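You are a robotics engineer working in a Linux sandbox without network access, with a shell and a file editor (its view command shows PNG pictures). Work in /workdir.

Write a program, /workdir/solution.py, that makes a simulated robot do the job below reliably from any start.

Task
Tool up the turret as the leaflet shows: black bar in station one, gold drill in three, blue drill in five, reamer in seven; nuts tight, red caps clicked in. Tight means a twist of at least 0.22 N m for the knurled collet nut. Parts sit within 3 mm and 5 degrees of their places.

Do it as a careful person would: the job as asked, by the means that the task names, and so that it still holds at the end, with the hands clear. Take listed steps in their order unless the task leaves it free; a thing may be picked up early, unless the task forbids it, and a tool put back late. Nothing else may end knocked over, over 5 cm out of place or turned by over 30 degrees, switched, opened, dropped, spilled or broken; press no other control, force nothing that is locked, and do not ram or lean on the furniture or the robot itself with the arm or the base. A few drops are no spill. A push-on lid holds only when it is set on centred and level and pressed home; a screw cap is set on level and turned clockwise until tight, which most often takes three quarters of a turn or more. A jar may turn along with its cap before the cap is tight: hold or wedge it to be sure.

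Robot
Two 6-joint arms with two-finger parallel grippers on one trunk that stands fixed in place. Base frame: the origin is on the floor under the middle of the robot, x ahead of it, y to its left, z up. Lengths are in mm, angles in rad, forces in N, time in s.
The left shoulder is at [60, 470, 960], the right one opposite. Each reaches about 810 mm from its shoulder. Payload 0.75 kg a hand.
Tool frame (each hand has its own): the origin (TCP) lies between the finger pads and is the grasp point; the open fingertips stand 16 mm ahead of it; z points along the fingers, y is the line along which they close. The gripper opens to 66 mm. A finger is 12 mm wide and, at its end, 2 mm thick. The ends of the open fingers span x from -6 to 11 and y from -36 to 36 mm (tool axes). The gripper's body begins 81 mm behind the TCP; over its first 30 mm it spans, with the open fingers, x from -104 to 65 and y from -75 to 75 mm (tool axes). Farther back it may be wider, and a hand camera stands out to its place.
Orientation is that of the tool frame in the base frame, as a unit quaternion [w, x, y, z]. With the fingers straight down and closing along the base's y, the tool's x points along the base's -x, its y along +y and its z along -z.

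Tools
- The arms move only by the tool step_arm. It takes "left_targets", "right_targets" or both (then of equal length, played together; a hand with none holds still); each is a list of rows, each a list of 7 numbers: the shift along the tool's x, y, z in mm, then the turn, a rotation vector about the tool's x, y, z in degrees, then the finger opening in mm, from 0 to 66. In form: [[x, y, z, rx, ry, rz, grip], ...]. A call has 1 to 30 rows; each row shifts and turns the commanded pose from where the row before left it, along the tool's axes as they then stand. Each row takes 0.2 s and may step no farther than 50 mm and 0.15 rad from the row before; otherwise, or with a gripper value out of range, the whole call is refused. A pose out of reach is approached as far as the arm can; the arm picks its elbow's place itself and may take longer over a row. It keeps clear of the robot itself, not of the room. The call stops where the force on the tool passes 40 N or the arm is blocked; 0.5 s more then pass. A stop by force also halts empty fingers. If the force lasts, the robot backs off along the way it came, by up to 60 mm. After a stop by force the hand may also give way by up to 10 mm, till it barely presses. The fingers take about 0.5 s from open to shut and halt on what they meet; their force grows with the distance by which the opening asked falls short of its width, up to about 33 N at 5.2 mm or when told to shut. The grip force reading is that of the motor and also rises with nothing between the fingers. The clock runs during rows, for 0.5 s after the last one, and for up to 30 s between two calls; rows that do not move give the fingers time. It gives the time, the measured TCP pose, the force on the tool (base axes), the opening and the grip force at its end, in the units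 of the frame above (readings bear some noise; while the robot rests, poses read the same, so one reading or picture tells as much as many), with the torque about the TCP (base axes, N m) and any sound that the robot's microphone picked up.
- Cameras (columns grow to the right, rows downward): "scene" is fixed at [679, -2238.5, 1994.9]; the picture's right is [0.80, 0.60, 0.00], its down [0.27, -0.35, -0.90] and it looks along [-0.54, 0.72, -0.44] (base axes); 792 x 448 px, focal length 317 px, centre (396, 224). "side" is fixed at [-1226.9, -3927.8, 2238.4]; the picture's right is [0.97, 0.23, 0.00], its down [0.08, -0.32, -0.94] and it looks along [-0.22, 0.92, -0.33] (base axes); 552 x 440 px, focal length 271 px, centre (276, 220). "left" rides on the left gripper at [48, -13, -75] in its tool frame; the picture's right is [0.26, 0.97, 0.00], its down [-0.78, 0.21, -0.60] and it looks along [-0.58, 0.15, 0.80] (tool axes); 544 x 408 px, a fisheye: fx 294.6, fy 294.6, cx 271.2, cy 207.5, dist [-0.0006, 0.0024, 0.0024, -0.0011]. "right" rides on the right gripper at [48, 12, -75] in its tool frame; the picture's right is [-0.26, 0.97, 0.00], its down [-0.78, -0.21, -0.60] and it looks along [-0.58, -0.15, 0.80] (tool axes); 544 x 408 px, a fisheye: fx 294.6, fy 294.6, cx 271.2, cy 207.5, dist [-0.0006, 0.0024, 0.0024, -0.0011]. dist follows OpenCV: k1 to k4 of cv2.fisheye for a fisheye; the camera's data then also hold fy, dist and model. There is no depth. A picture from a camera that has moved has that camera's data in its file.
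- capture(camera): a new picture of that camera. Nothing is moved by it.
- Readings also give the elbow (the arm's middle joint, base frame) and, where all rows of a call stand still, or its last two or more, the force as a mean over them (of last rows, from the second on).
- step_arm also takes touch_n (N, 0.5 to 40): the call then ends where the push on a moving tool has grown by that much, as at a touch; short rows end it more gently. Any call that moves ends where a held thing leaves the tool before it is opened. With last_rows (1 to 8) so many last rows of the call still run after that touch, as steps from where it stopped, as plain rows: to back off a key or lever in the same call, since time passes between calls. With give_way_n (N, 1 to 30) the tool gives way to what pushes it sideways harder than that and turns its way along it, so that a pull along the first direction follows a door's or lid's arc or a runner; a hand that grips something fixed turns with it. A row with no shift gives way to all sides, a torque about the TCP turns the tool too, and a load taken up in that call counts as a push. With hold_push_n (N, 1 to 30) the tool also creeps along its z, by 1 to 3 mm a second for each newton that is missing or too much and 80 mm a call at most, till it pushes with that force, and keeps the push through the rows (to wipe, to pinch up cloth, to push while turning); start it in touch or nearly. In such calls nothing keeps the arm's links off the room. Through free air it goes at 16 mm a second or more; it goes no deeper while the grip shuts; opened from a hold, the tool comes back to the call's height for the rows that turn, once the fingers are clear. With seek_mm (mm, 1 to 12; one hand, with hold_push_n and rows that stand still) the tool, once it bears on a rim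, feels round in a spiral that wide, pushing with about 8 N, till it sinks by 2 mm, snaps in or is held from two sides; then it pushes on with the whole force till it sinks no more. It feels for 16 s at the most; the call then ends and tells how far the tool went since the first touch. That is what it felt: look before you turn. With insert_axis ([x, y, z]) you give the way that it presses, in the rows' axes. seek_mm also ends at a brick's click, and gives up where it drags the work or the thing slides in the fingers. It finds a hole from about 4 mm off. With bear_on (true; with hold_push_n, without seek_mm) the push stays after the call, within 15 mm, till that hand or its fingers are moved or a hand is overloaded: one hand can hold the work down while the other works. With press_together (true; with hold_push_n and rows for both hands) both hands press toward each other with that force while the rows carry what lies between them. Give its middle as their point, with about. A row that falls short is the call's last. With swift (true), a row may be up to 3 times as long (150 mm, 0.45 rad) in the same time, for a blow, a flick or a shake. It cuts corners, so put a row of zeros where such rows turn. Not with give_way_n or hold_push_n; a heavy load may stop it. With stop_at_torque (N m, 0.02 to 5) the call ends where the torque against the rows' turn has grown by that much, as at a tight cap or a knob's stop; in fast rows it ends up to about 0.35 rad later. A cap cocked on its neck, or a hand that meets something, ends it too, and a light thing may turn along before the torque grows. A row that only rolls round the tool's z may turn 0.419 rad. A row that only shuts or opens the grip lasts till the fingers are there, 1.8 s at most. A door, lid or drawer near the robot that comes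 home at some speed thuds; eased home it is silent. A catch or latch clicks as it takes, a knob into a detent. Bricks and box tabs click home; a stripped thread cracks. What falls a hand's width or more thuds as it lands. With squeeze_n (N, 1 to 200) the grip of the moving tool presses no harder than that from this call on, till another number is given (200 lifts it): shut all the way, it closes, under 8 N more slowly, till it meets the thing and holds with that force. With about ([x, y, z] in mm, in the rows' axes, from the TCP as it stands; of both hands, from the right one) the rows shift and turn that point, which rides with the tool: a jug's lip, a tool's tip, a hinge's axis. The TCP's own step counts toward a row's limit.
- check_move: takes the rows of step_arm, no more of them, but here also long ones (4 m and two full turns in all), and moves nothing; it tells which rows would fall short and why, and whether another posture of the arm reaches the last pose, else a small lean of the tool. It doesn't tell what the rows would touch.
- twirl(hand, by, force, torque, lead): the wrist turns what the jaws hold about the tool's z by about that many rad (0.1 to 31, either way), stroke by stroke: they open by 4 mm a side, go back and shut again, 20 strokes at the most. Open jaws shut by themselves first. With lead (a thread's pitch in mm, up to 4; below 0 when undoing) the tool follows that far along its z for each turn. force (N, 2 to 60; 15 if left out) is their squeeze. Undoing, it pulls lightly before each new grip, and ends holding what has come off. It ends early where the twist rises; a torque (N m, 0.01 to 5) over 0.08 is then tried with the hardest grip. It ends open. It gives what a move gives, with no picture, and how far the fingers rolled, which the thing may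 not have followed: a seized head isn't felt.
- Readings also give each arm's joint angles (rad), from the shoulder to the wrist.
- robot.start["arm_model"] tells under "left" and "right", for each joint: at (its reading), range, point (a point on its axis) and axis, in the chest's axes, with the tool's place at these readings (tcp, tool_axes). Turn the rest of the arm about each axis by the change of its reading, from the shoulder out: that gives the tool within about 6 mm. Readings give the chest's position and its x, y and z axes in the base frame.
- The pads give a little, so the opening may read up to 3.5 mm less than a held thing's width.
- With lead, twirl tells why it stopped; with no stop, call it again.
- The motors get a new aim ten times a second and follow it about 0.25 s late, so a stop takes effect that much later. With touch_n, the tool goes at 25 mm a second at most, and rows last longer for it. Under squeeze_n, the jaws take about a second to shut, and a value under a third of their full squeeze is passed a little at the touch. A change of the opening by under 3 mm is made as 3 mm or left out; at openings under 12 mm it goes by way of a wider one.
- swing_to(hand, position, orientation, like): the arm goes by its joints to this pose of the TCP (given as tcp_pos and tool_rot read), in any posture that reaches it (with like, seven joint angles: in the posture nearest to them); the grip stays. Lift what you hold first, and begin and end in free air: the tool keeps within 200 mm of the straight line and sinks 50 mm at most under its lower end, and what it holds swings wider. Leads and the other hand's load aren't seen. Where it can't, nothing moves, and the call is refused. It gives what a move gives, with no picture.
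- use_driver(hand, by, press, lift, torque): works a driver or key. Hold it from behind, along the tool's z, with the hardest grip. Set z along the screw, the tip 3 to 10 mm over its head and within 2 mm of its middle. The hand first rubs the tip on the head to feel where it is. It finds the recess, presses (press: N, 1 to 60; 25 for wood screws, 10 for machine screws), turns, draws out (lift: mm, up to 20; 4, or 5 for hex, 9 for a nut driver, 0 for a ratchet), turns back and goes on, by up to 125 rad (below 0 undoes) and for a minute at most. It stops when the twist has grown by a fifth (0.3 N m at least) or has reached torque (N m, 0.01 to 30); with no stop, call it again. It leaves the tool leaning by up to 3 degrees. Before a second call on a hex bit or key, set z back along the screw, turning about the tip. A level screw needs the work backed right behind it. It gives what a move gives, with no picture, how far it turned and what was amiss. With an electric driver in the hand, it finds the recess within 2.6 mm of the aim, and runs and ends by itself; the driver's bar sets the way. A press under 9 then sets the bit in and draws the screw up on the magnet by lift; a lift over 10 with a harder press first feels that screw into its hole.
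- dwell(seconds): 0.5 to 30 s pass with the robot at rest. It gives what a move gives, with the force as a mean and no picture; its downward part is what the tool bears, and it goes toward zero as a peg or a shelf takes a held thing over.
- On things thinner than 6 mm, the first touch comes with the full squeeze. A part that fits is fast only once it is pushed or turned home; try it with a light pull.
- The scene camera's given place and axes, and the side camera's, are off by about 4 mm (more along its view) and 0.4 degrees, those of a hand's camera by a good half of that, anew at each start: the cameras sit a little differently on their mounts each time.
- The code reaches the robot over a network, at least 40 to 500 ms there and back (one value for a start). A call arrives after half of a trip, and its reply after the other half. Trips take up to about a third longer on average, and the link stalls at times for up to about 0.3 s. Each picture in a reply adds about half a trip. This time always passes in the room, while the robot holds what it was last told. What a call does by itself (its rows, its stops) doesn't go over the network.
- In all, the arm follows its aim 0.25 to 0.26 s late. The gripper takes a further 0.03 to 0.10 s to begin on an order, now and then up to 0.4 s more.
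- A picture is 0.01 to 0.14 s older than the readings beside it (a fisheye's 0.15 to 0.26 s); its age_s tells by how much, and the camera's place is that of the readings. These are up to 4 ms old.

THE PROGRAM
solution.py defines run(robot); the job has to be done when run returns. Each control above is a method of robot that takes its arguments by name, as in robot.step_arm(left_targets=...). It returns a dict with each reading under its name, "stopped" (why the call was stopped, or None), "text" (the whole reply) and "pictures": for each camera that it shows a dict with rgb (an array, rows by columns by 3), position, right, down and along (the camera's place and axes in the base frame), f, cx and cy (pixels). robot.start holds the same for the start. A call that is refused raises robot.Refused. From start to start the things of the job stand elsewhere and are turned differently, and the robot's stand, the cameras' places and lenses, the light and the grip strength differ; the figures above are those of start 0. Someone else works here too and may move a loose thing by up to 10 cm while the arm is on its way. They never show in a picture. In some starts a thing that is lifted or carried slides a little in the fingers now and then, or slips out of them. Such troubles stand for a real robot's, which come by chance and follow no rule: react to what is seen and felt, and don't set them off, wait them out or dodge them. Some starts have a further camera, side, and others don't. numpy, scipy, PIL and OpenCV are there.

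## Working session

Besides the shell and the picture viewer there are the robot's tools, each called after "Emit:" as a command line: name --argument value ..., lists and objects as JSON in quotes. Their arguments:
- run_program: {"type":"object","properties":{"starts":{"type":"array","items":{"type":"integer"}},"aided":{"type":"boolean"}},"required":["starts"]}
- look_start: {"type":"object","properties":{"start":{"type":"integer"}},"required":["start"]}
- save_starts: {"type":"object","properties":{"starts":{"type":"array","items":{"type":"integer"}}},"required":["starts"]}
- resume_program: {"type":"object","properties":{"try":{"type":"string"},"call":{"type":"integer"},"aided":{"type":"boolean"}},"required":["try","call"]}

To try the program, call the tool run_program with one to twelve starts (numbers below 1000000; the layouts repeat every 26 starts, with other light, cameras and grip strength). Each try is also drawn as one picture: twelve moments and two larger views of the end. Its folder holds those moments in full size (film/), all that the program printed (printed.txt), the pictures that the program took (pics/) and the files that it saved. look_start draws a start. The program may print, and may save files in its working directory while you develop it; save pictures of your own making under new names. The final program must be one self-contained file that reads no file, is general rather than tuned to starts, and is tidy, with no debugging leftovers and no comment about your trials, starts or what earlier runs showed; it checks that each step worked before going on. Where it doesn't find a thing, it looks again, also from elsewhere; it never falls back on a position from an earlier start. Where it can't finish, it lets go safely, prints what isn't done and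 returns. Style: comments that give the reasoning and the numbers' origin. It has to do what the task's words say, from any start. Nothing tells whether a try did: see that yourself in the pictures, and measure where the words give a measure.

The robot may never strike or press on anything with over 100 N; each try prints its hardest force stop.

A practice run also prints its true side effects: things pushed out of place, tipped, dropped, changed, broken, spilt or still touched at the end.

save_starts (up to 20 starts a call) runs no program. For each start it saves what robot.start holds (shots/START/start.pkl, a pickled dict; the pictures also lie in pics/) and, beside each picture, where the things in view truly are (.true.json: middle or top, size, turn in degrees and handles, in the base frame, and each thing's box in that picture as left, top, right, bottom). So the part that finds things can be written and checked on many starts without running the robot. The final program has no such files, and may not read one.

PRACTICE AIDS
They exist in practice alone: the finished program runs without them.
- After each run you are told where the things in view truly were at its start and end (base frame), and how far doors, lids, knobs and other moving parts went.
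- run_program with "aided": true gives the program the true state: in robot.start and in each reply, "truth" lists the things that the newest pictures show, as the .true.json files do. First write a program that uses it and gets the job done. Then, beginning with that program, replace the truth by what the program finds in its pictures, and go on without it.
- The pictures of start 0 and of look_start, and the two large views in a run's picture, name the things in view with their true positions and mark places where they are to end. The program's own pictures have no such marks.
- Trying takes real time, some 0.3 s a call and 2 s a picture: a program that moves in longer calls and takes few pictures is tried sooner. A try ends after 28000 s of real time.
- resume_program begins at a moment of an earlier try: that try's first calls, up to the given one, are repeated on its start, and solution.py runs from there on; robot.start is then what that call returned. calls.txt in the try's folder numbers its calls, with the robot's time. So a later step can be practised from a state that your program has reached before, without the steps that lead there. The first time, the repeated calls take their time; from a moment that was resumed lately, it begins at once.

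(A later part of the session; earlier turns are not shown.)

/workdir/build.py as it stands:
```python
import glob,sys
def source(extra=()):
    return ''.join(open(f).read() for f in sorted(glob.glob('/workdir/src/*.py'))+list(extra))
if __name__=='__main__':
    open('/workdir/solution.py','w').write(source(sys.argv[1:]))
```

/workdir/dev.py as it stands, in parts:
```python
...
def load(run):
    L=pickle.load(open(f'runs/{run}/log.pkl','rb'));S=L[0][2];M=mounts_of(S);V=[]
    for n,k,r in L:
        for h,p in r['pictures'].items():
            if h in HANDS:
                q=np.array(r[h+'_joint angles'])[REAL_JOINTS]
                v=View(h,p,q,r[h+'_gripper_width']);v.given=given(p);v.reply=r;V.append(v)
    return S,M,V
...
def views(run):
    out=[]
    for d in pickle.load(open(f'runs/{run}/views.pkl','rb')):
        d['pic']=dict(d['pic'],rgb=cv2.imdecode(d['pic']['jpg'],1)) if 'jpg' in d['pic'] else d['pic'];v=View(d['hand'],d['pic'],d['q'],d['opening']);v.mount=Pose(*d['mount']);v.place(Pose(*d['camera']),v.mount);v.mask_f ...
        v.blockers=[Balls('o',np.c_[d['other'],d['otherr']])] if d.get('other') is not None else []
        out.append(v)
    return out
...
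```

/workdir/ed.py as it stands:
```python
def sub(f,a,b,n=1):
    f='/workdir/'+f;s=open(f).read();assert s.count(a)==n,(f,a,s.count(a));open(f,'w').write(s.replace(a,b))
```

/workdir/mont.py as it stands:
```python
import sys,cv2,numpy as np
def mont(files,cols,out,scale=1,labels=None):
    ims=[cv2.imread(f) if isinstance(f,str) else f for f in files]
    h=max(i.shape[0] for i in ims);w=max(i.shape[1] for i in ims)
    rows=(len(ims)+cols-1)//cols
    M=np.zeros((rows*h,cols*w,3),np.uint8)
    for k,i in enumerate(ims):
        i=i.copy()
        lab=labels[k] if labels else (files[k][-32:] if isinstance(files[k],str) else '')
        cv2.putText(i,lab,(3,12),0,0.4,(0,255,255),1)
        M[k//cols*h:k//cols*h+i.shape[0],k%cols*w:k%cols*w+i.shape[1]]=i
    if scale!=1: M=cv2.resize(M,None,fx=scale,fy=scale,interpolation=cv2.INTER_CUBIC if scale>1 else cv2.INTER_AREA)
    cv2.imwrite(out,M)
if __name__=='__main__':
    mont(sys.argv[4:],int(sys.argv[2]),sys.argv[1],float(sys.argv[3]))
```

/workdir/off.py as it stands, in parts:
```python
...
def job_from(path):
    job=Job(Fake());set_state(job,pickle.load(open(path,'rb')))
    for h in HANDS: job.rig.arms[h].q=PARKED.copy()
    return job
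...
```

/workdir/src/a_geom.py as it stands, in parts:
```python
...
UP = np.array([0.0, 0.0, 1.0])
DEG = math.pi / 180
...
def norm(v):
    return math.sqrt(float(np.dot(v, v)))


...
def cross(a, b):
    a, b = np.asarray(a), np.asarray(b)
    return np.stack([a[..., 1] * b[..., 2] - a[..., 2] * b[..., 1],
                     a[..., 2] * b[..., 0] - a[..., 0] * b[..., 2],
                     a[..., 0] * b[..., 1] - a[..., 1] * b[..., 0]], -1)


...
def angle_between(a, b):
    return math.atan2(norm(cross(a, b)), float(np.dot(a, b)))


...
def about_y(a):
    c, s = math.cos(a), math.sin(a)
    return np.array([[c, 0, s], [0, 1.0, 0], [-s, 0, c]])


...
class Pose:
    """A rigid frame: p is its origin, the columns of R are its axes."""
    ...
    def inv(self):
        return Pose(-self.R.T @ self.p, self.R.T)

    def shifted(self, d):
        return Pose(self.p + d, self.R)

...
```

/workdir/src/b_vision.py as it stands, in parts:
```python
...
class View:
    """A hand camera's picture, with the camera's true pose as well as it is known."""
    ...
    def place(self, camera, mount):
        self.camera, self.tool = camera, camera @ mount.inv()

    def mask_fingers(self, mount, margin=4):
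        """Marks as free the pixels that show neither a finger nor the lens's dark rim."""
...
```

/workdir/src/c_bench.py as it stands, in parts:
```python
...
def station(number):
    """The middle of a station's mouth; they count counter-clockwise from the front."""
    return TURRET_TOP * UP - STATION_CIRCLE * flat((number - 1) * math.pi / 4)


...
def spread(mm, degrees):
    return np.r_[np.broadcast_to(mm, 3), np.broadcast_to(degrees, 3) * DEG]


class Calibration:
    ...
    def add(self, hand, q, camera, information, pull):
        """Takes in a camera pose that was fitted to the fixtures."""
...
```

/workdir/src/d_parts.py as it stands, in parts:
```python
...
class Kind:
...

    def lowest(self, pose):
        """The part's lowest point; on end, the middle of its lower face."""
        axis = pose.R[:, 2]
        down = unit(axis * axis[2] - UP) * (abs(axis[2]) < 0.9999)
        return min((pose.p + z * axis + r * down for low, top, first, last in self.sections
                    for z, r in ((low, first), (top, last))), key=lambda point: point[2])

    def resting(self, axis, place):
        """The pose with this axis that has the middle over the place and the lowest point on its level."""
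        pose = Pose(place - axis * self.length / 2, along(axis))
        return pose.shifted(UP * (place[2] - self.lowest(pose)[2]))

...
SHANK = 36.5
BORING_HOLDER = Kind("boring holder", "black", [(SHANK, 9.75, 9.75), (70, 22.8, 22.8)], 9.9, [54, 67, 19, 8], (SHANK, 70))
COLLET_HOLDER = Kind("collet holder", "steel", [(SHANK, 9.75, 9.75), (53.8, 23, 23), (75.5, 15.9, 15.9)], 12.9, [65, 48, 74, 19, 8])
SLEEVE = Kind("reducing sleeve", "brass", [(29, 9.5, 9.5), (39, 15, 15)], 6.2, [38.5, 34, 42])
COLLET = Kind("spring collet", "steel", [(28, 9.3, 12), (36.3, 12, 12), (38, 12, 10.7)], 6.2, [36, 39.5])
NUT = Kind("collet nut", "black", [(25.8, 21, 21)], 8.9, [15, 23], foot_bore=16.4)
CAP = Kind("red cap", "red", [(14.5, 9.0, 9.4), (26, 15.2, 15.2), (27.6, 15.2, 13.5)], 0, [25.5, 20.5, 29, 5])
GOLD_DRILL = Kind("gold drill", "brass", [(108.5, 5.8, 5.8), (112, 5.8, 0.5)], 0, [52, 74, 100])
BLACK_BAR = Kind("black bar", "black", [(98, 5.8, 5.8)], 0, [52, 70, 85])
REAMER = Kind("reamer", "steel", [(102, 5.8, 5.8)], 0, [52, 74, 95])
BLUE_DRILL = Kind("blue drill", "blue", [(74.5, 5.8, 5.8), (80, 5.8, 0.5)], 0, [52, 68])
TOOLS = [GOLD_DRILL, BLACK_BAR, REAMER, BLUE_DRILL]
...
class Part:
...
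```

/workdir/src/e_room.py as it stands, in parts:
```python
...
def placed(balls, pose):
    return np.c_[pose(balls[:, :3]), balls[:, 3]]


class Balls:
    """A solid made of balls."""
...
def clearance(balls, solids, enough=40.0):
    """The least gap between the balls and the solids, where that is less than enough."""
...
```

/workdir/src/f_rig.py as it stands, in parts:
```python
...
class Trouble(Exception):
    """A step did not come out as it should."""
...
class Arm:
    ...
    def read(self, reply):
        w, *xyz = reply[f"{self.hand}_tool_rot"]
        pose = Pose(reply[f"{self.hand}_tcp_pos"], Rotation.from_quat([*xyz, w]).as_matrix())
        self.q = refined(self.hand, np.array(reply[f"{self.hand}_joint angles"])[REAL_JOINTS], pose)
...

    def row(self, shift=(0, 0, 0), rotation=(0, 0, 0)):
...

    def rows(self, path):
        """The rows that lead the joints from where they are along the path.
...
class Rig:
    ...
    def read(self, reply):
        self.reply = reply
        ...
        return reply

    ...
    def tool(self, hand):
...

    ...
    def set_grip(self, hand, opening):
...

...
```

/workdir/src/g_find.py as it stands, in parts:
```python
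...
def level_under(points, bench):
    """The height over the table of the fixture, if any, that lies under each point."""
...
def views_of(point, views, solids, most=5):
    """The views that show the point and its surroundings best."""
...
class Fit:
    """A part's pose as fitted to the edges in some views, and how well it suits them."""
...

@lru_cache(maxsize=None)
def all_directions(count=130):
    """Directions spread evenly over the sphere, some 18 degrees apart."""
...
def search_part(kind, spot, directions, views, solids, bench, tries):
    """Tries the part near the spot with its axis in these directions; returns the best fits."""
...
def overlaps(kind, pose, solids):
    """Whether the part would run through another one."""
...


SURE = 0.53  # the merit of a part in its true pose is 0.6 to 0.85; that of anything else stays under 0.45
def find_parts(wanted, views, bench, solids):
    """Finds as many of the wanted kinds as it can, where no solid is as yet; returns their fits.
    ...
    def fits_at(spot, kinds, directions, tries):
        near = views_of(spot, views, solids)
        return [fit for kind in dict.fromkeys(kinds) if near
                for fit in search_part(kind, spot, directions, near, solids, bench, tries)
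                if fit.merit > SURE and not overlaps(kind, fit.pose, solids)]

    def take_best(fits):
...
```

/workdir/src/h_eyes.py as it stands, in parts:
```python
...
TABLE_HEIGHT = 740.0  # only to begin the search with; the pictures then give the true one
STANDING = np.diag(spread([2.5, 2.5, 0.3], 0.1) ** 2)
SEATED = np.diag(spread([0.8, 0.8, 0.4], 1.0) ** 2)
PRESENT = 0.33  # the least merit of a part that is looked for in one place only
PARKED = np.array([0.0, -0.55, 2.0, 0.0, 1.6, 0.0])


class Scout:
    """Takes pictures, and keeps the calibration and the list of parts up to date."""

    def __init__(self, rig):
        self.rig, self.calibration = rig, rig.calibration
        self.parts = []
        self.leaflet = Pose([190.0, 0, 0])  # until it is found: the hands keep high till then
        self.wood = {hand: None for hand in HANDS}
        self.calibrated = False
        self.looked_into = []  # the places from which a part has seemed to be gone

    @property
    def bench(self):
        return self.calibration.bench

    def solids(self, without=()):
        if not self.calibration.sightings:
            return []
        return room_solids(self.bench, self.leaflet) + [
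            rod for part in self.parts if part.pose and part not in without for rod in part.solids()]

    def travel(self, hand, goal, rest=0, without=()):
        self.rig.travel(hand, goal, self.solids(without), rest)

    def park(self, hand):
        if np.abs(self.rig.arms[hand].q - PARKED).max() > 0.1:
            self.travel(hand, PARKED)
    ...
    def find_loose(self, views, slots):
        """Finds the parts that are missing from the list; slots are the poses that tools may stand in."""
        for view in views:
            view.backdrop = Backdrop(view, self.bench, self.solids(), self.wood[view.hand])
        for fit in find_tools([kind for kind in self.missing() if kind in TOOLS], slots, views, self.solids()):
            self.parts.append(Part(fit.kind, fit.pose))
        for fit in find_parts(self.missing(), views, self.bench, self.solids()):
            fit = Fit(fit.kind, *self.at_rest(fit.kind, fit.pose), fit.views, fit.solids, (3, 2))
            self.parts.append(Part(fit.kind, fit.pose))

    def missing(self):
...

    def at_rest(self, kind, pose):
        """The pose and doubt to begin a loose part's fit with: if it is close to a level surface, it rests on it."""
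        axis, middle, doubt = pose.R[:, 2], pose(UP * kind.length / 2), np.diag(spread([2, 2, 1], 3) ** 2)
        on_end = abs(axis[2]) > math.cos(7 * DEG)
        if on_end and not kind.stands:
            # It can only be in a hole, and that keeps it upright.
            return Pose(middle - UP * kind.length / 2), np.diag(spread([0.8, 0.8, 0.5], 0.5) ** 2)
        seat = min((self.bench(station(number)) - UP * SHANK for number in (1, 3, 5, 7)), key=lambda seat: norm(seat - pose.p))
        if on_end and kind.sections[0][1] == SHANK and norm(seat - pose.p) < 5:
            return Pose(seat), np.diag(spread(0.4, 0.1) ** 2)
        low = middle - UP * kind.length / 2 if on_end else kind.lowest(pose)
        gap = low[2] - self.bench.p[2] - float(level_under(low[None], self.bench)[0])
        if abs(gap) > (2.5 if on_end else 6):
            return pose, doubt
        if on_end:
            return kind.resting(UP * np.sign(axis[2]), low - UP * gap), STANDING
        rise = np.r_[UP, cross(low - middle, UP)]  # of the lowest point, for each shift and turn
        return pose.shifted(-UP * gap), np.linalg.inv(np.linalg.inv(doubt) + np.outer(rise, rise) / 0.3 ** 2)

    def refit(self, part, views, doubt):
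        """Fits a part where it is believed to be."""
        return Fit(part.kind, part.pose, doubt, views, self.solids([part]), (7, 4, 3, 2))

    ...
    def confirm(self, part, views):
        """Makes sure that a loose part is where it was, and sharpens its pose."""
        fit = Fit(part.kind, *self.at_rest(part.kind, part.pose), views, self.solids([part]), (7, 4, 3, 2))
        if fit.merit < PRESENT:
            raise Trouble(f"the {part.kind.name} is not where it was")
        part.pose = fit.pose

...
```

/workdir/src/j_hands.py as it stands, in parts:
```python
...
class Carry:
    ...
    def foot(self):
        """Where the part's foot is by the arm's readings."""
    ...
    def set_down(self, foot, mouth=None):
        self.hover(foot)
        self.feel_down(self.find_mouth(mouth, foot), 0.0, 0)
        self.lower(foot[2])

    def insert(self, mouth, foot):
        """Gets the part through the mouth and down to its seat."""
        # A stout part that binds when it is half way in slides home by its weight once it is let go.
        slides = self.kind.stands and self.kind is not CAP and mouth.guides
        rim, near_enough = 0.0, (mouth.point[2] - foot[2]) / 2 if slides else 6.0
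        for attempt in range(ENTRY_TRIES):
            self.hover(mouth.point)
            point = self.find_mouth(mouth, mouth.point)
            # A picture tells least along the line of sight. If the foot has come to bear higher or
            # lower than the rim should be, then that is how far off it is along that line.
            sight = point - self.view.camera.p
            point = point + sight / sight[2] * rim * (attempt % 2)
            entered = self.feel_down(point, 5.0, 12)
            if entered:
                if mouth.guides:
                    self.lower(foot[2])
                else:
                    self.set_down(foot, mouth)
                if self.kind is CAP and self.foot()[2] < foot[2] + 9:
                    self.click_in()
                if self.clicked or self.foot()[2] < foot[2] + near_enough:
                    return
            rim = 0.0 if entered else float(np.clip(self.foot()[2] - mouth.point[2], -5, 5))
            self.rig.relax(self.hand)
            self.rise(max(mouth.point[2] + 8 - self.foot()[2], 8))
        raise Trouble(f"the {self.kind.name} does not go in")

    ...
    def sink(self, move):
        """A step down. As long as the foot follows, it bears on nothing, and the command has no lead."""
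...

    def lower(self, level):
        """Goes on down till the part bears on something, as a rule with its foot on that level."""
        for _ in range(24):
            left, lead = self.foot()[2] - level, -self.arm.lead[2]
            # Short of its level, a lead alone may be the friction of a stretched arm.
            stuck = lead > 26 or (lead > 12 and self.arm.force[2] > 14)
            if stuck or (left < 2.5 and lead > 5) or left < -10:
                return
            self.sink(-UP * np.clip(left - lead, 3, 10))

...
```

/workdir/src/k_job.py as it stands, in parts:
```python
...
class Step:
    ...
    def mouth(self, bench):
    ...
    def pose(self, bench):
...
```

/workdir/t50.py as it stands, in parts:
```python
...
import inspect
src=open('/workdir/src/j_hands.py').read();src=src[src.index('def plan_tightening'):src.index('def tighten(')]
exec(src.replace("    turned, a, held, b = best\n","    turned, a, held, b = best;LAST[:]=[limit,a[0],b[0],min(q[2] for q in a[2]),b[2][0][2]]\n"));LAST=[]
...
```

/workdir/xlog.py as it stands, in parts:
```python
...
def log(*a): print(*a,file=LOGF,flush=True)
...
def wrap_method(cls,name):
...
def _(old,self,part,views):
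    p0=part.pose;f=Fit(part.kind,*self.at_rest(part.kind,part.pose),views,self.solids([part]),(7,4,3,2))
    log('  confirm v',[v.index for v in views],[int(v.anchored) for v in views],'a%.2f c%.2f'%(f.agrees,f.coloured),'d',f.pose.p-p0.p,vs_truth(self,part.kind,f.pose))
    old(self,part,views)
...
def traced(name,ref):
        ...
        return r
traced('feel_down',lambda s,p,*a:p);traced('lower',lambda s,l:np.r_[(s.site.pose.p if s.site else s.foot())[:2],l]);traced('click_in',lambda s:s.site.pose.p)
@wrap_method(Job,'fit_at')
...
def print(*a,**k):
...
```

```bash
cd /workdir && cat > e3.py <<'E'
from ed import sub
sub('src/j_hands.py','''        # A stout part that binds when it is half way in slides home by its weight once it is let go.
        slides = self.kind.stands and self.kind is not CAP and mouth.guides
        rim, near_enough = 0.0, (mouth.point[2] - foot[2]) / 2 if slides else 6.0
''','''        # Pushing would only cock a part that binds. From 10 mm in, its weight takes it home once it is let go.
        slides = mouth.guides and self.kind is not CAP
        rim, near_enough = 0.0, mouth.point[2] - foot[2] - 10 if slides else 6.0
''')
sub('src/j_hands.py','''                    self.lower(foot[2])
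                else:''','''                    self.lower(foot[2], near_enough if slides else 2.5)
                else:''')
sub('src/j_hands.py','''    def lower(self, level):
        """Goes on down till the part bears on something, as a rule with its foot on that level."""''','''    def lower(self, level, within=2.5):
        """Goes on down till the part bears on something, as a rule with its foot within so much of that level."""''')
sub('src/j_hands.py','(left < 2.5 and lead > 5)','(left < within and lead > 5)')
sub('src/h_eyes.py','''    def at_rest(self, kind, pose):
        """The pose and doubt to begin a loose part's fit with: if it is close to a level surface, it rests on it."""
        axis, middle, doubt = pose.R[:, 2], pose(UP * kind.length / 2), np.diag(spread([2, 2, 1], 3) ** 2)
        on_end = abs(axis[2]) > math.cos(7 * DEG)
''','''    def at_rest(self, kind, pose, solids):
        """The pose and doubt to begin a loose part's fit with: if it is close to a level surface, it rests on it."""
        axis, middle, doubt = pose.R[:, 2], pose(UP * kind.length / 2), np.diag(spread([2, 2, 1], 3) ** 2)
        balls = placed(kind.balls, pose)
        # With nothing to lean on, a part cannot stay as tilted as a poor view may make it seem.
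        free = kind.stands and clearance(balls[balls[:, 2] > middle[2] - 4], solids, 8.0) >= 8
        on_end = abs(axis[2]) > math.cos((25 if free else 7) * DEG)
''')
sub('src/h_eyes.py','if abs(gap) > (2.5 if on_end else 6):','if abs(gap) > (2.5 if on_end and not free else 6):')
sub('src/h_eyes.py','''Fit(fit.kind, *self.at_rest(fit.kind, fit.pose), fit.views, fit.solids, (3, 2))''','''Fit(fit.kind, *self.at_rest(fit.kind, fit.pose, fit.solids), fit.views, fit.solids, (4, 3, 2))''')
sub('src/h_eyes.py','''        fit = Fit(part.kind, *self.at_rest(part.kind, part.pose), views, self.solids([part]), (7, 4, 3, 2))
''','''        solids = self.solids([part])
        fit = Fit(part.kind, *self.at_rest(part.kind, part.pose, solids), views, solids, (7, 4, 3, 2))
''')
sub('xlog.py','self.at_rest(part.kind,part.pose)','self.at_rest(part.kind,part.pose,self.solids([part]))')
sub('xlog.py',"traced('lower',lambda s,l:","traced('lower',lambda s,l,*a:")
E
python3 e3.py; cat ex14.py; grep -n "fit.solids\|self.solids = solids" src/*.py
```

```text
_run=run
def run(robot):
    global MOST_FAILURES
    MOST_FAILURES=5
    try: _run(Spy(robot))
    finally: save_views()
src/g_find.py:168:        self.solids = solids
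src/h_eyes.py:171:            fit = Fit(fit.kind, *self.at_rest(fit.kind, fit.pose, fit.solids), fit.views, fit.solids, (4, 3, 2))
```

```bash
cd /workdir && cat > e4.py <<'E'
from ed import sub
sub('src/h_eyes.py','''            fit = Fit(fit.kind, *self.at_rest(fit.kind, fit.pose, fit.solids), fit.views, fit.solids, (4, 3, 2))
            self.parts.append(Part(fit.kind, fit.pose))
''','''            self.parts.append(Part(fit.kind, self.fit_at_rest(fit.kind, fit.pose, fit.views, self.solids()).pose))
''')
sub('src/h_eyes.py','''        solids = self.solids([part])
        fit = Fit(part.kind, *self.at_rest(part.kind, part.pose, solids), views, solids, (7, 4, 3, 2))
''','''        fit = self.fit_at_rest(part.kind, part.pose, views, self.solids([part]))
''')
sub('src/h_eyes.py','''    def refit(self, part''','''    def fit_at_rest(self, kind, pose, views, solids):
        return Fit(kind, *self.at_rest(kind, pose, solids), views, solids, (7, 4, 3, 2))

    def refit(self, part''')
E
python3 e4.py; ls t*.py | tr '\n' ' '; grep -l "find_loose" t*.py
```

```text
t1.py t10.py t11.py t12.py t13.py t14.py t15.py t16.py t17.py t18.py t19.py t2.py t20.py t21.py t22.py t23.py t24.py t25.py t26.py t27.py t28.py t29.py t3.py t30.py t31.py t32.py t33.py t35.py t4.py t40.py t41.py t42.py t43.py t44.py t45.py t46.py t47.py t48.py t49.py t5.py t50.py t51.py t52.py t53.py t54.py t55.py t6.py t60.py t61.py t62.py t63.py t64.py t7.py t70.py t71.py t72.py t73.py t74.py t75.py t76.py t8.py t80.py t81.py t82.py t9.py tab.py t35.py
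```

```bash
cd /workdir && cat > e5.py <<'E'
from ed import sub
sub('src/h_eyes.py','''        for fit in find_parts(self.missing(), views, self.bench, self.solids()):
            self.parts.append(Part(fit.kind, self.fit_at_rest(fit.kind, fit.pose, fit.views, self.solids()).pose))
''','''        found = {Part(fit.kind, fit.pose): fit.views for fit in find_parts(self.missing(), views, self.bench, self.solids())}
        self.parts += found
        for part, near in found.items():
            part.pose = self.fit_at_rest(part, near).pose
''')
sub('src/h_eyes.py','self.fit_at_rest(part.kind, part.pose, views, self.solids([part]))','self.fit_at_rest(part, views)')
sub('src/h_eyes.py','''    def fit_at_rest(self, kind, pose, views, solids):
        return Fit(kind, *self.at_rest(kind, pose, solids), views, solids, (7, 4, 3, 2))
''','''    def fit_at_rest(self, part, views):
        solids = self.solids([part])
        return Fit(part.kind, *self.at_rest(part.kind, part.pose, solids), views, solids, (7, 4, 3, 2))
''')
E
python3 e5.py; cat t35.py; cat off.py
```

```text
import resource
import time;rss('py')
from off import *
rss('imports')
job=job_from('runs/032_start30/state_0.pkl');sc=job.scout;B=sc.bench
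V=views('032_start30');rss('views')
for v in V:
    v.place(B@v.camera,v.mount);v.blockers=[Balls('o',np.c_[B(v.d['other']),v.d['otherr']])] if v.d.get('other') is not None else []
find_turret(V[0],802);rss('turret')
W=V[-18:]
for v in V: v.backdrop=Backdrop(v,B,room_solids(B,sc.leaflet),sc.wood[v.hand])
rss('backdrop')
sc.find_leaflet(W);rss('leaflet');print(sc.leaflet.p)
sc.parts=[];sc.find_loose(W,[Pose(m.point-UP*d) for m,d in job.slots()]);rss('loose');print(len(sc.parts))
for p in sc.parts: print(p.kind.name,B.inv()(p.middle).round(1),end='; ')
from dev import *
exec(open('/workdir/state.py').read())
class Fake:
    Refused=Exception
    def __init__(s):
        s.start=pickle.load(open('/workdir/shots/5/start.pkl','rb'))
KINDS={k.name:k for k in KIT}
def job_from(path):
    job=Job(Fake());set_state(job,pickle.load(open(path,'rb')))
    for h in HANDS: job.rig.arms[h].q=PARKED.copy()
    return job
def nearest(balls,solids,n=3):
    out=[]
    for s in solids:
        d=s.distance(balls[:,:3])-balls[:,3];i=d.argmin();out.append((round(float(d[i]),1),s.name,int(i),balls[i].round()))
    return sorted(out,key=lambda t:t[0])[:n]
```

```bash
cd /workdir && cat > t83.py <<'E'
# refind loose parts from the last 18 views before a state; compare with truth
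from off import *
KN={'boring holder':BORING_HOLDER,'collet holder':COLLET_HOLDER,'reducing sleeve':SLEEVE,'spring collet':COLLET,'knurled collet nut':NUT,'blanking cap':CAP,'twist drill':GOLD_DRILL,'boring bar':BLACK_BAR,'reamer':REAMER,'short spot drill':BLUE_DRILL}
import re
for run in sys.argv[1:]:
    job=job_from(f'runs/{run}/state_0.pkl');sc=job.scout;B=sc.bench
    call=int(re.search(r'STATE 0 call (\d+)',open(f'runs/{run}/log.txt').read())[1])
    D=pickle.load(open(f'runs/{run}/views.pkl','rb'));D=[d for d in D if d['call']<=call][12:];W=[]
    for d in D:
        d['pic']=dict(d['pic'],rgb=cv2.imdecode(d['pic']['jpg'],1));v=View(d['hand'],d['pic'],d['q'],d['opening']);v.mount=Pose(*d['mount']);v.place(B@Pose(*d['camera']),v.mount);v.mask_fingers(v.mount)
        v.blockers=[Balls('o',np.c_[B(d['other']),d['otherr']])];W.append(v)
    T={(t['name'],tuple(t['centre'])):t for d in D for t in d['truth'] if t['name'] in KN};O=D[-1]['O']
    old=list(sc.parts);sc.parts=[];t0=time.time();sc.find_loose(W,[Pose(m.point-UP*d) for m,d in job.slots])
    def errs(parts):
        out=[]
        for p in parts:
            m=B.inv()(p.middle)+O;t=min((t for t in T.values() if KN[t['name']] is p.kind),key=lambda t:norm(t['centre']-m))
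            out.append((norm(t['centre']-m),abs(angle_between(p.pose.R[:,2],UP)/DEG-t['tilt']),p.kind.name))
        return out
    for nm,P in(('old',old),('new',sc.parts)):
        E=errs(P);print(run,nm,len(P),'mean %.1f'%np.mean([e[0] for e in E]),[(round(e[0],1),round(e[1]),e[2]) for e in E if e[0]>2.5 or e[1]>4])
E
ulimit -v 3000000; python3 t83.py 058_start180 058_start181 058_start158 058_start159 058_start178 058_start166 057_start154 057_start137
```

```text
058_start180 old 18 mean 1.0 [(6.3, 22, 'spring collet')]
058_start180 new 18 mean 0.8 [(4.0, 0, 'spring collet')]
058_start181 old 18 mean 0.7 [(1.8, 13, 'red cap')]
058_start181 new 18 mean 0.6 []
058_start158 old 18 mean 0.6 [(1.5, 11, 'red cap')]
058_start158 new 18 mean 0.5 []
058_start159 old 18 mean 0.8 []
058_start159 new 18 mean 0.8 []
058_start178 old 18 mean 0.6 []
058_start178 new 18 mean 0.6 []
058_start166 old 18 mean 0.6 []
058_start166 new 18 mean 0.6 []
057_start154 old 18 mean 0.6 []
057_start154 new 18 mean 0.6 []
057_start137 old 18 mean 0.7 [(4.1, 3, 'spring collet')]
057_start137 new 18 mean 0.7 [(2.7, 180, 'spring collet')]
```

```bash
cd /workdir && cat >> t83.py <<'E'
    if len(sys.argv)==2:
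        print([(t['centre'],t['tilt']) for t in T.values() if t['name']=='spring collet'])
        for P in (old,sc.parts): print([((B.inv()(p.middle)+O).round(),p.pose.R[:,2].round(2)) for p in P if p.kind is COLLET])
        for p in sc.parts:
            if p.kind is COLLET:
                S=sc.solids([p]);near=views_of(p.middle,W,S)
                for ax in (UP,-UP):
                    f=Fit(COLLET,COLLET.resting(ax,p.middle*[1,1,0]+UP*B.p[2]),STANDING,near,S,(7,4,3,2));print(len(near),ax,(B.inv()(f.middle)+O).round(1),round(f.merit,2),f.count)
E
ulimit -v 3000000; python3 t83.py 057_start137; grep -n "^STOCK\|^PRINT\|TAKE spring" -A1 runs/057_start137/log.txt | cut -c1-170 | head -30
```

```text
057_start137 old 18 mean 0.7 [(4.1, 3, 'spring collet')]
057_start137 new 18 mean 0.7 [(2.7, 180, 'spring collet')]
[([632.0, -104.0, 759.0], 0), ([299.0, -50.0, 759.0], 0)]
[(array([ 632., -104.,  759.]), array([-0., -0.,  1.])), (array([299., -51., 763.]), array([ 0.  , -0.05,  1.  ]))]
[(array([ 632., -104.,  759.]), array([-0., -0.,  1.])), (array([299., -47., 759.]), array([ 0., -0., -1.]))]
5 [0. 0. 1.] [ 631.9 -104.2  758.9] 0.68 564
5 [-0. -0. -1.] [ 634.3 -102.2  759.2] 0.56 353
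3 [0. 0. 1.] [299.9 -50.1 759.2] 0.66 252
3 [-0. -0. -1.] [300.2 -47.3 759. ] 0.5 193
2:STOCK missing [] odd [] call 61
3-STATE 0 call 61 t 111.5
--
87:TAKE spring collet left lean 20 h36 spin 20 open 40 cost 0.1 [-196.2 -120.2    4. ] lift 22.0 call 361 t 583.5
88-  confirm v [66, 67] [1, 1] a0.54 c1.00 d [ 0.3  4.  -1.4] T[ 0.1 -2.  -2.5] t0/5 y-80
--
111:TAKE spring collet right lean 40 h40 spin 50 open 40 cost 2.5 [ 179.7 -217.6   -0.1] lift 22.0 call 464 t 728.6
112-  confirm v [77, 78] [1, 0] a0.54 c1.00 d [ 0.2 -0.6  0.1] T[0.2 0.2 0. ] t0/0 y140
--
279:PRINT At the reducing sleeve of station 1: the blue drill does not go in. call 1353
280-  look v141 a0.73 n71 dfoot [0.5 0.1 0.1] dax 0.5 corr [ 0.2 -0.2  0. ] T[ 0.6 -3.7 -0.6] t1/2 y-87
--
286:STOCK missing [] odd [] call 1422
287-STATE 16 call 1422 t 2243.8
--
329:PRINT The turret is tooled up. call 1605
```

```bash
cd /workdir && grep -A2 "TAKE reamer\|TAKE black bar" runs/058_start156/log.txt runs/058_start166/log.txt | cut -c1-120 | grep -o "start1..\|TAKE.*lean ..\|v \[[0-9, ]*\]\|look v[0-9]*" | tr '\n' ' '
```

```text
start156 TAKE reamer right lean 30 start156 v [66, 67] start156 look v68 start156 TAKE black bar right lean 30 start156 v [121, 122] start156 look v123 start166 TAKE reamer right lean 50 start166 v [120, 121] start166 look v122 start166 TAKE black bar right lean 30 start166 v [178, 179] start166 look v180 
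```

```bash
cd /workdir && cat > t84.py <<'E'
from dev import *
ims=[]
for run,idx in (('058_start156',(66,67,121,122)),('058_start166',(120,121,178,179))):
    D=pickle.load(open(f'runs/{run}/views.pkl','rb'))
    for i in idx:
        im=cv2.imdecode(D[i]['pic']['jpg'],1)[...,::-1];ims.append(cv2.resize(np.ascontiguousarray(im[0:250,160:390]),None,fx=1.9,fy=1.9,interpolation=cv2.INTER_CUBIC))
cv2.imwrite('v/a.png',np.vstack([np.hstack(ims[:4]),np.hstack(ims[4:])]))
E
python3 t84.py
```

```text
(no output)
```

View /workdir/v/a.png

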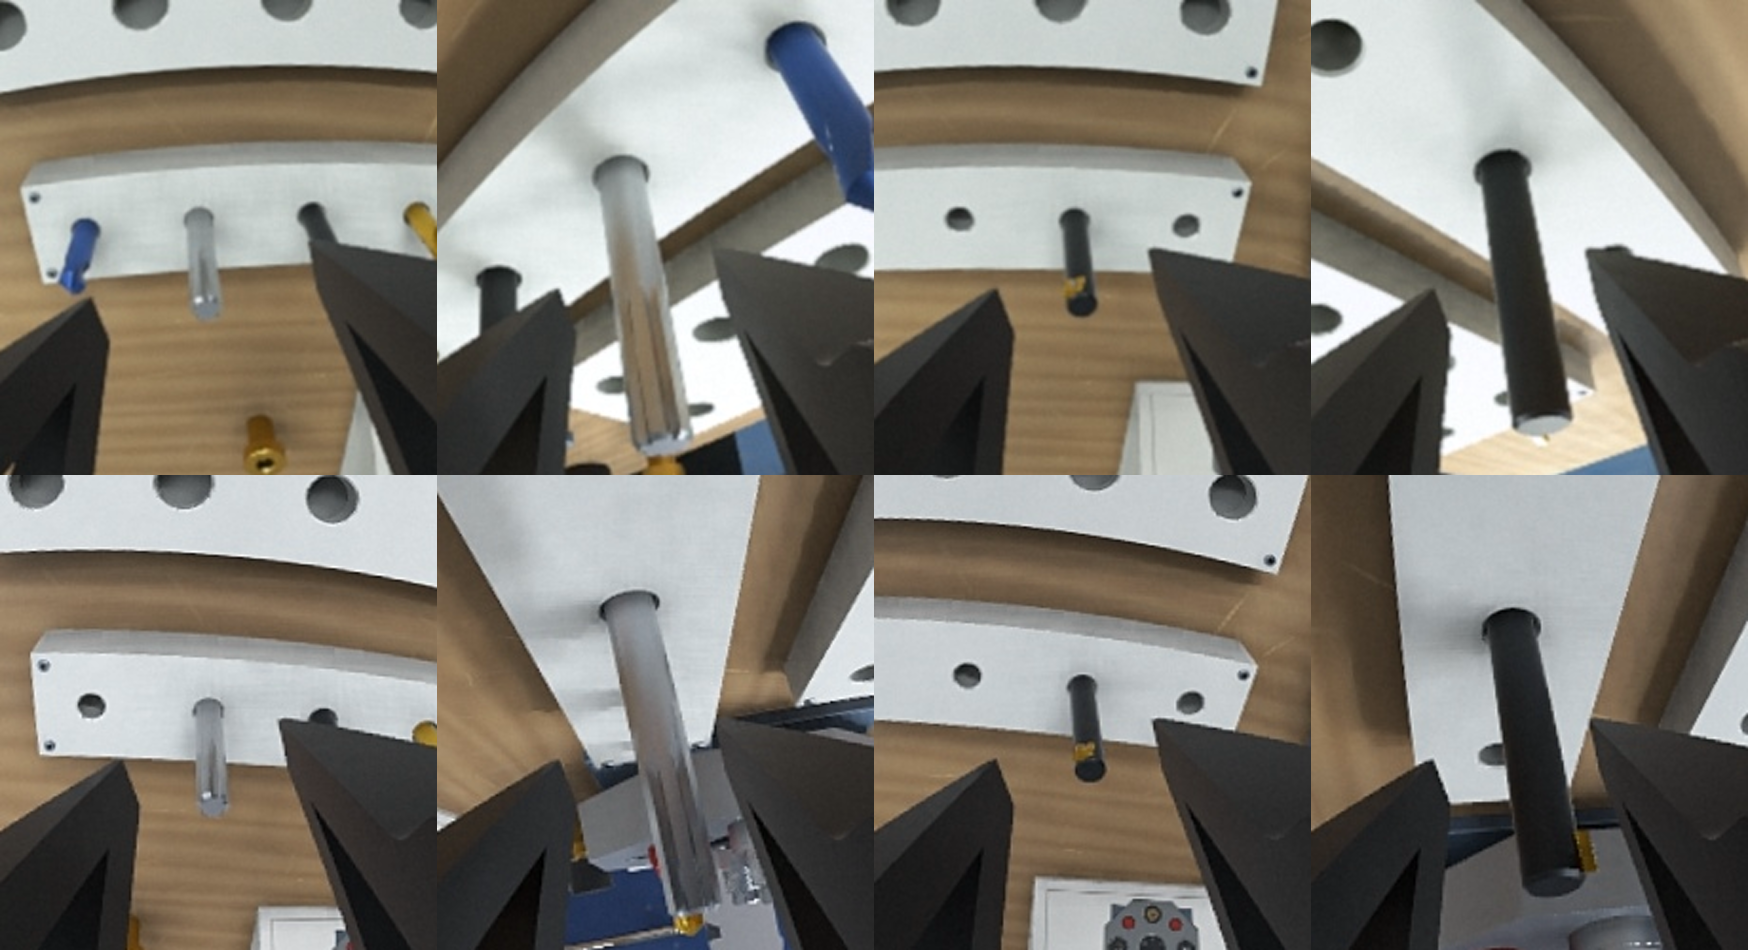

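```bash
cd /workdir && cat > e6.py <<'E'
from ed import sub
sub('src/h_eyes.py','''        solids = self.solids([part])
        return Fit(part.kind, *self.at_rest(part.kind, part.pose, solids), views, solids, (7, 4, 3, 2))
''','''        """Fits a loose part where it is believed to be, and end for end too: some look much alike either way."""
        kind, solids = part.kind, self.solids([part])
        same, turned = (Fit(kind, *self.at_rest(kind, pose, solids), views, solids, (7, 4, 3, 2))
                        for pose in (part.pose, part.pose @ Pose(UP * kind.length, about_y(math.pi))))
        return turned if kind.stands and turned.merit > same.merit + 0.05 else same
''')
sub('src/h_eyes.py','''        if fit.merit < PRESENT:
            raise Trouble(f"the {part.kind.name} is not where it was")
''','''        if fit.merit < PRESENT or angle_between(fit.pose.R[:, 2], part.pose.R[:, 2]) > 30 * DEG:
            raise Trouble(f"the {part.kind.name} is not where and how it was")
''')
E
python3 e6.py; cat > exdrop.py <<'E'

import random,os
RNG=random.Random(os.getcwd()+str(time.time()))
DROP=[None];DROPPED=set();CUR=[None]
@wrap_method(Job,'do')
def _(old,self,step):
    CUR[0]=step;old(self,step)
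@wrap_method(Carry,'bring_over')
def _(old,self,site,ap):
    p=P_TOOL if self.kind in TOOLS else P_OTHER
    if CUR[0] not in DROPPED and RNG.random()<p: DROPPED.add(CUR[0]);DROP[0]=True
    try: old(self,site,ap)
    finally: DROP[0]=None
@wrap_method(Rig,'send')
def _(old,self,hand,rows):
    arm=self.arms[hand]
    if DROP[0] and arm.load and len(rows)>3:
        DROP[0]=None;k=RNG.randrange(1,min(len(rows)-1,30));rows=[list(r) for r in rows[:k+1]]
        rows[-1][6]=arm.opening+7;old(self,hand,rows);arm.grip=rows[-1][6]
        log('DROP',arm.load.kind.name,'row',k,self.calibration.bench.inv()(arm.load.kind.lowest(self.tool(hand)@arm.load.grasp)))
        old(self,hand,[arm.row()]*2);self.set_grip(hand,0)
        raise Trouble('forced drop')
    return old(self,hand,rows)
@wrap_method(Carry,'lower')
def _(old,self,level,within=2.5):
    if within>2.5 and RNG.random()<P_EARLY:
        for _ in range(8):
            left=self.foot()[2]-(level+within-1.5)
            if left<1: log('   EARLY',self.kind.name,self.foot()[2]-level);return
            self.sink(-UP*np.clip(left,2,6))
    old(self,level,within)
P_TOOL,P_OTHER,P_EARLY=0.6,0.2,0.5
E
ulimit -v 3000000; python3 t83.py 057_start137 058_start180 | cut -c1-150; python3 build.py state.py xlog.py exdrop.py ex14.py
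```

```text
057_start137 old 18 mean 0.7 [(4.1, 3, 'spring collet')]
057_start137 new 18 mean 0.7 [(2.7, 180, 'spring collet')]
058_start180 old 18 mean 1.0 [(6.3, 22, 'spring collet')]
058_start180 new 18 mean 0.8 [(3.6, 180, 'spring collet')]
```

```bash
cd /workdir && cat >> t83.py <<'E'
        import dev
        osp=dev.search_part
        def sp(kind,spot,dirs,views,solids,bench,tries):
            r=osp(kind,spot,dirs,views,solids,bench,tries)
            if kind is COLLET and max(f.merit for f in r)>.4: print('spot',(B.inv()(spot)+O).round(),len(views),[((B.inv()(f.middle)+O).round(),round(angle_between(f.pose.R[:,2],UP)/DEG),round(f.merit,2)) for f in r])
            return r
        dev.search_part=sp;sc.parts=[];sc.find_loose(W,[Pose(m.point-UP*d) for m,d in job.slots])
E
ulimit -v 3000000; python3 t83.py 057_start137 | cut -c1-400;python3 t83.py 058_start180 | cut -c1-400
```

```text
057_start137 old 18 mean 0.7 [(4.1, 3, 'spring collet')]
057_start137 new 18 mean 0.7 [(2.7, 180, 'spring collet')]
[([632.0, -104.0, 759.0], 0), ([299.0, -50.0, 759.0], 0)]
[(array([ 632., -104.,  759.]), array([-0., -0.,  1.])), (array([299., -51., 763.]), array([ 0.  , -0.05,  1.  ]))]
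[(array([ 632., -104.,  759.]), array([-0., -0.,  1.])), (array([299., -47., 759.]), array([ 0., -0., -1.]))]
5 [0. 0. 1.] [ 631.9 -104.2  758.9] 0.68 564
5 [-0. -0. -1.] [ 634.3 -102.2  759.2] 0.56 353
3 [0. 0. 1.] [299.9 -50.1 759.2] 0.66 252
3 [-0. -0. -1.] [300.2 -47.3 759. ] 0.5 193
spot [ 629. -104.  774.] 5 [(array([ 632., -104.,  759.]), 3, 0.7)]
spot [301. -52. 774.] 1 [(array([299., -51., 762.]), 3, 0.6)]
spot [301. -52. 774.] 1 [(array([300., -46., 762.]), 20, 0.63), (array([304., -46., 762.]), 26, 0.6), (array([301., -45., 760.]), 160, 0.69), (array([303., -43., 764.]), 35, 0.59), (array([299., -49., 762.]), 8, 0.66), (array([299., -51., 762.]), 3, 0.6)]
058_start180 old 18 mean 1.0 [(6.3, 22, 'spring collet')]
058_start180 new 18 mean 0.8 [(3.6, 180, 'spring collet')]
[([324.0, -107.0, 759.0], 0), ([317.0, -333.0, 759.0], 0)]
[(array([ 324., -107.,  759.]), array([-0., -0.,  1.])), (array([ 323., -331.,  761.]), array([-0.35, -0.12,  0.93]))]
[(array([ 324., -107.,  759.]), array([-0., -0.,  1.])), (array([ 320., -332.,  759.]), array([ 0.,  0., -1.]))]
3 [0. 0. 1.] [ 324.1 -107.   759.3] 0.69 307
3 [-0. -0. -1.] [ 326.4 -105.6  758.9] 0.55 222
2 [0. 0. 1.] [ 317.7 -332.9  759. ] 0.61 277
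2 [-0. -0. -1.] [ 320.4 -331.9  759. ] 0.49 161
spot [ 321. -110.  774.] 2 [(array([ 324., -107.,  760.]), 1, 0.68)]
spot [ 317. -334.  774.] 2 [(array([ 318., -333.,  759.]), 2, 0.62)]
spot [ 317. -334.  774.] 2 [(array([ 323., -331.,  761.]), 23, 0.63), (array([ 321., -334.,  759.]), 14, 0.56), (array([ 318., -333.,  759.]), 2, 0.62), (array([ 323., -334.,  761.]), 25, 0.51), (array([ 317., -333.,  759.]), 2, 0.61), (array([ 324., -330.,  754.]), 150, 0.58)]
```

```bash
cd /workdir && cat > e7.py <<'E'
from ed import sub
s=open('src/h_eyes.py').read()
a=s.index('    def at_rest(self');b=s.index('    def refit(self')
open('src/h_eyes.py','w').write(s[:a]+s[b:])
sub('src/h_eyes.py','''STANDING = np.diag(spread([2.5, 2.5, 0.3], 0.1) ** 2)
''','')
sub('src/h_eyes.py','''        found = {Part(fit.kind, fit.pose): fit.views for fit in find_parts(self.missing(), views, self.bench, self.solids())}
        self.parts += found
        for part, near in found.items():
            part.pose = self.fit_at_rest(part, near).pose
''','''        for fit in find_parts(self.missing(), views, self.bench, self.solids()):
            self.parts.append(Part(fit.kind, fit.pose))
''')
sub('src/h_eyes.py','''        fit = self.fit_at_rest(part, views)
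        if fit.merit < PRESENT or angle_between(fit.pose.R[:, 2], part.pose.R[:, 2]) > 30 * DEG:
            raise Trouble(f"the {part.kind.name} is not where and how it was")
''','''        kind, solids = part.kind, self.solids([part])
        fit, turned = (fit_at_rest(kind, pose, views, self.bench, solids) for pose in (part.pose, kind.end_for_end(part.pose)))
        if fit.merit < PRESENT:
            raise Trouble(f"the {kind.name} is not where it was")
        if kind.stands and turned.merit > fit.merit + 0.06:
            raise Trouble(f"the {kind.name} is the other way round")
''')
sub('src/d_parts.py','''    def lowest(self, pose):''','''    def end_for_end(self, pose):
        return pose @ Pose(UP * self.length, about_y(math.pi))

    def lowest(self, pose):''')
sub('src/g_find.py','''@lru_cache(maxsize=None)
def all_directions''','''STANDING = np.diag(spread([2.5, 2.5, 0.3], 0.1) ** 2)


def at_rest(kind, pose, bench, solids):
    """The pose and doubt to begin a loose part's fit with: if it is close to a level surface, it rests on it."""
    axis, middle, doubt = pose.R[:, 2], pose(UP * kind.length / 2), np.diag(spread([2, 2, 1], 3) ** 2)
    balls = placed(kind.balls, pose)
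    # With nothing to lean on, a part cannot stay as tilted as a poor view may make it seem.
    free = kind.stands and clearance(balls[balls[:, 2] > middle[2] - 4], solids, 8.0) >= 8
    on_end = abs(axis[2]) > math.cos((35 if free else 7) * DEG)
    if on_end and not kind.stands:
        # It can only be in a hole, and that keeps it upright.
        return Pose(middle - UP * kind.length / 2), np.diag(spread([0.8, 0.8, 0.5], 0.5) ** 2)
    seat = min((bench(station(number)) - UP * SHANK for number in (1, 3, 5, 7)), key=lambda seat: norm(seat - pose.p))
    if on_end and kind.sections[0][1] == SHANK and norm(seat - pose.p) < 5:
        return Pose(seat), np.diag(spread(0.4, 0.1) ** 2)
    low = middle - UP * kind.length / 2 if on_end else kind.lowest(pose)
    gap = low[2] - bench.p[2] - float(level_under(low[None], bench)[0])
    if abs(gap) > (2.5 if on_end and not free else 6):
        return pose, doubt
    if on_end:
        return kind.resting(UP * np.sign(axis[2]), low - UP * gap), STANDING
    rise = np.r_[UP, cross(low - middle, UP)]  # of the lowest point, for each shift and turn
    return pose.shifted(-UP * gap), np.linalg.inv(np.linalg.inv(doubt) + np.outer(rise, rise) / 0.3 ** 2)


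def fit_at_rest(kind, pose, views, bench, solids):
    return Fit(kind, *at_rest(kind, pose, bench, solids), views, solids, (7, 4, 3, 2))


@lru_cache(maxsize=None)
def all_directions''')
sub('src/g_find.py','''        return [fit for kind in dict.fromkeys(kinds) if near
                for fit in search_part(kind, spot, directions, near, solids, bench, tries)
                if fit.merit > SURE and not overlaps(kind, fit.pose, solids)]
''','''        fits = [fit_at_rest(kind, fit.pose, views_of(fit.middle, views, solids) or near, bench, solids)
                for kind in dict.fromkeys(kinds) if near
                for fit in search_part(kind, spot, directions, near, solids, bench, tries) if fit.merit > SURE - 0.06]
        return [fit for fit in fits if fit.merit > SURE and not overlaps(fit.kind, fit.pose, solids)]
''')
sub('xlog.py','f=Fit(part.kind,*self.at_rest(part.kind,part.pose,self.solids([part])),views,self.solids([part]),(7,4,3,2))','f,g=(fit_at_rest(part.kind,p,views,self.bench,self.solids([part])) for p in (p0,part.kind.end_for_end(p0)))')
sub('xlog.py',"'a%.2f c%.2f'%(f.agrees,f.coloured),'d'","'a%.2f c%.2f flip%.2f'%(f.agrees,f.coloured,g.merit-f.merit),'d'")
E
python3 e7.py; ulimit -v 3000000; time python3 t83.py $(ls -d runs/05[78]_start* | sed 's/runs\///') | grep new | cut -c1-200
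```

```text
057_start132 new 18 mean 24.1 [(266.1, 0, 'red cap'), (158.4, 0, 'red cap')]
057_start133 new 18 mean 0.7 []
057_start137 new 18 mean 0.6 []
057_start143 new 18 mean 0.7 [(1.3, 4, 'spring collet')]
057_start145 new 18 mean 0.8 [(3.6, 13, 'spring collet')]
057_start147 new 18 mean 0.5 []
057_start148 new 18 mean 0.7 []
057_start149 new 18 mean 0.6 [(0.9, 5, 'spring collet')]
057_start151 new 18 mean 36.0 [(287.5, 0, 'red cap'), (351.6, 0, 'red cap')]
057_start153 new 18 mean 0.6 []
057_start154 new 17 mean 0.5 []
057_start155 new 18 mean 0.7 []
058_start156 new 18 mean 0.5 []
058_start157 new 18 mean 0.7 [(1.9, 4, 'red cap')]
058_start158 new 18 mean 0.5 []
058_start159 new 18 mean 0.8 []
058_start161 new 18 mean 0.6 []
058_start165 new 18 mean 0.6 []
058_start166 new 18 mean 0.6 []
058_start175 new 18 mean 0.7 []
058_start176 new 18 mean 0.7 []
058_start178 new 18 mean 0.6 []
058_start180 new 17 mean 0.6 []
058_start181 new 18 mean 0.6 []
real	4m42.551s
user	5m41.947s
sys	0m1.857s
```

```bash
cd /workdir && cat > e8.py <<'E'
s=open('src/g_find.py').read()
a=s.index('def at_rest(');b=s.index('@lru_cache(maxsize=None)\ndef all_directions')
open('src/g_find.py','w').write(s[:a]+'''def fit_at_rest(kind, pose, views, bench, solids):
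    """Fits a loose part as resting in the hole, or on the level surface, that it is close to."""
    def fit(start, doubt):
        return Fit(kind, start, doubt, views, solids, (7, 4, 3, 2))

    def over_ground(point):
        return UP * (point[2] - bench.p[2] - level_under(point[None], bench)[0])

    axis, middle = pose.R[:, 2], pose(UP * kind.length / 2)
    foot, tilt = middle - UP * kind.length / 2, math.acos(min(abs(axis[2]), 1.0))
    if tilt < 7 * DEG and not kind.stands:
        # It can only be in a hole, and that keeps it upright.
        return fit(Pose(foot), np.diag(spread([0.8, 0.8, 0.5], 0.5) ** 2))
    seat = min((bench(station(number)) - UP * SHANK for number in (1, 3, 5, 7)), key=lambda seat: norm(seat - pose.p))
    if tilt < 7 * DEG and kind.sections[0][1] == SHANK and norm(seat - pose.p) < 5:
        return fit(Pose(seat), np.diag(spread(0.4, 0.1) ** 2))
    low, doubt = kind.lowest(pose), np.diag(spread([2, 2, 1], 3) ** 2)
    if norm(over_ground(low)) < 6:
        rise = np.r_[UP, cross(low - middle, UP)]  # of the lowest point, for each shift and turn
        pose, doubt = pose.shifted(-over_ground(low)), np.linalg.inv(np.linalg.inv(doubt) + np.outer(rise, rise) / 0.3 ** 2)
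    leaning = fit(pose, doubt)
    if kind.stands and tilt < 35 * DEG and norm(over_ground(foot)) < 6:
        # A poor view can make a part on end seem tilted, so leaning takes clearly better evidence.
        standing = fit(kind.resting(UP * np.sign(axis[2]), foot - over_ground(foot)), STANDING)
        if standing.merit > leaning.merit - 0.08:
            return standing
    return leaning


'''+s[b:])
E
python3 e8.py; ulimit -v 3000000; python3 t83.py 057_start132 057_start151 057_start154 057_start145 057_start137| cut -c1-200 & python3 t83.py 058_start180 057_start143 057_start149 058_start157 | cut -c1-200; wait
```

```text
057_start132 old 18 mean 24.1 [(266.1, 0, 'red cap'), (158.4, 0, 'red cap')]
057_start132 new 18 mean 24.1 [(266.1, 0, 'red cap'), (158.4, 0, 'red cap')]
057_start151 old 18 mean 36.1 [(287.6, 0, 'red cap'), (351.6, 0, 'red cap')]
057_start151 new 18 mean 36.0 [(287.5, 0, 'red cap'), (351.6, 0, 'red cap')]
057_start154 old 18 mean 0.6 []
057_start154 new 18 mean 0.6 []
057_start145 old 18 mean 0.8 [(3.7, 13, 'spring collet')]
057_start145 new 18 mean 0.8 [(3.6, 13, 'spring collet')]
057_start137 old 18 mean 0.7 [(4.1, 3, 'spring collet')]
057_start137 new 18 mean 0.6 []
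058_start180 old 18 mean 1.0 [(6.3, 22, 'spring collet')]
058_start180 new 18 mean 1.0 [(6.7, 24, 'spring collet')]
057_start143 old 18 mean 0.6 []
057_start143 new 18 mean 0.7 [(1.3, 4, 'spring collet')]
057_start149 old 18 mean 0.7 []
057_start149 new 18 mean 0.6 []
058_start157 old 18 mean 1.1 [(1.2, 9, 'red cap'), (7.5, 161, 'spring collet')]
058_start157 new 18 mean 0.7 [(1.9, 4, 'red cap')]
```

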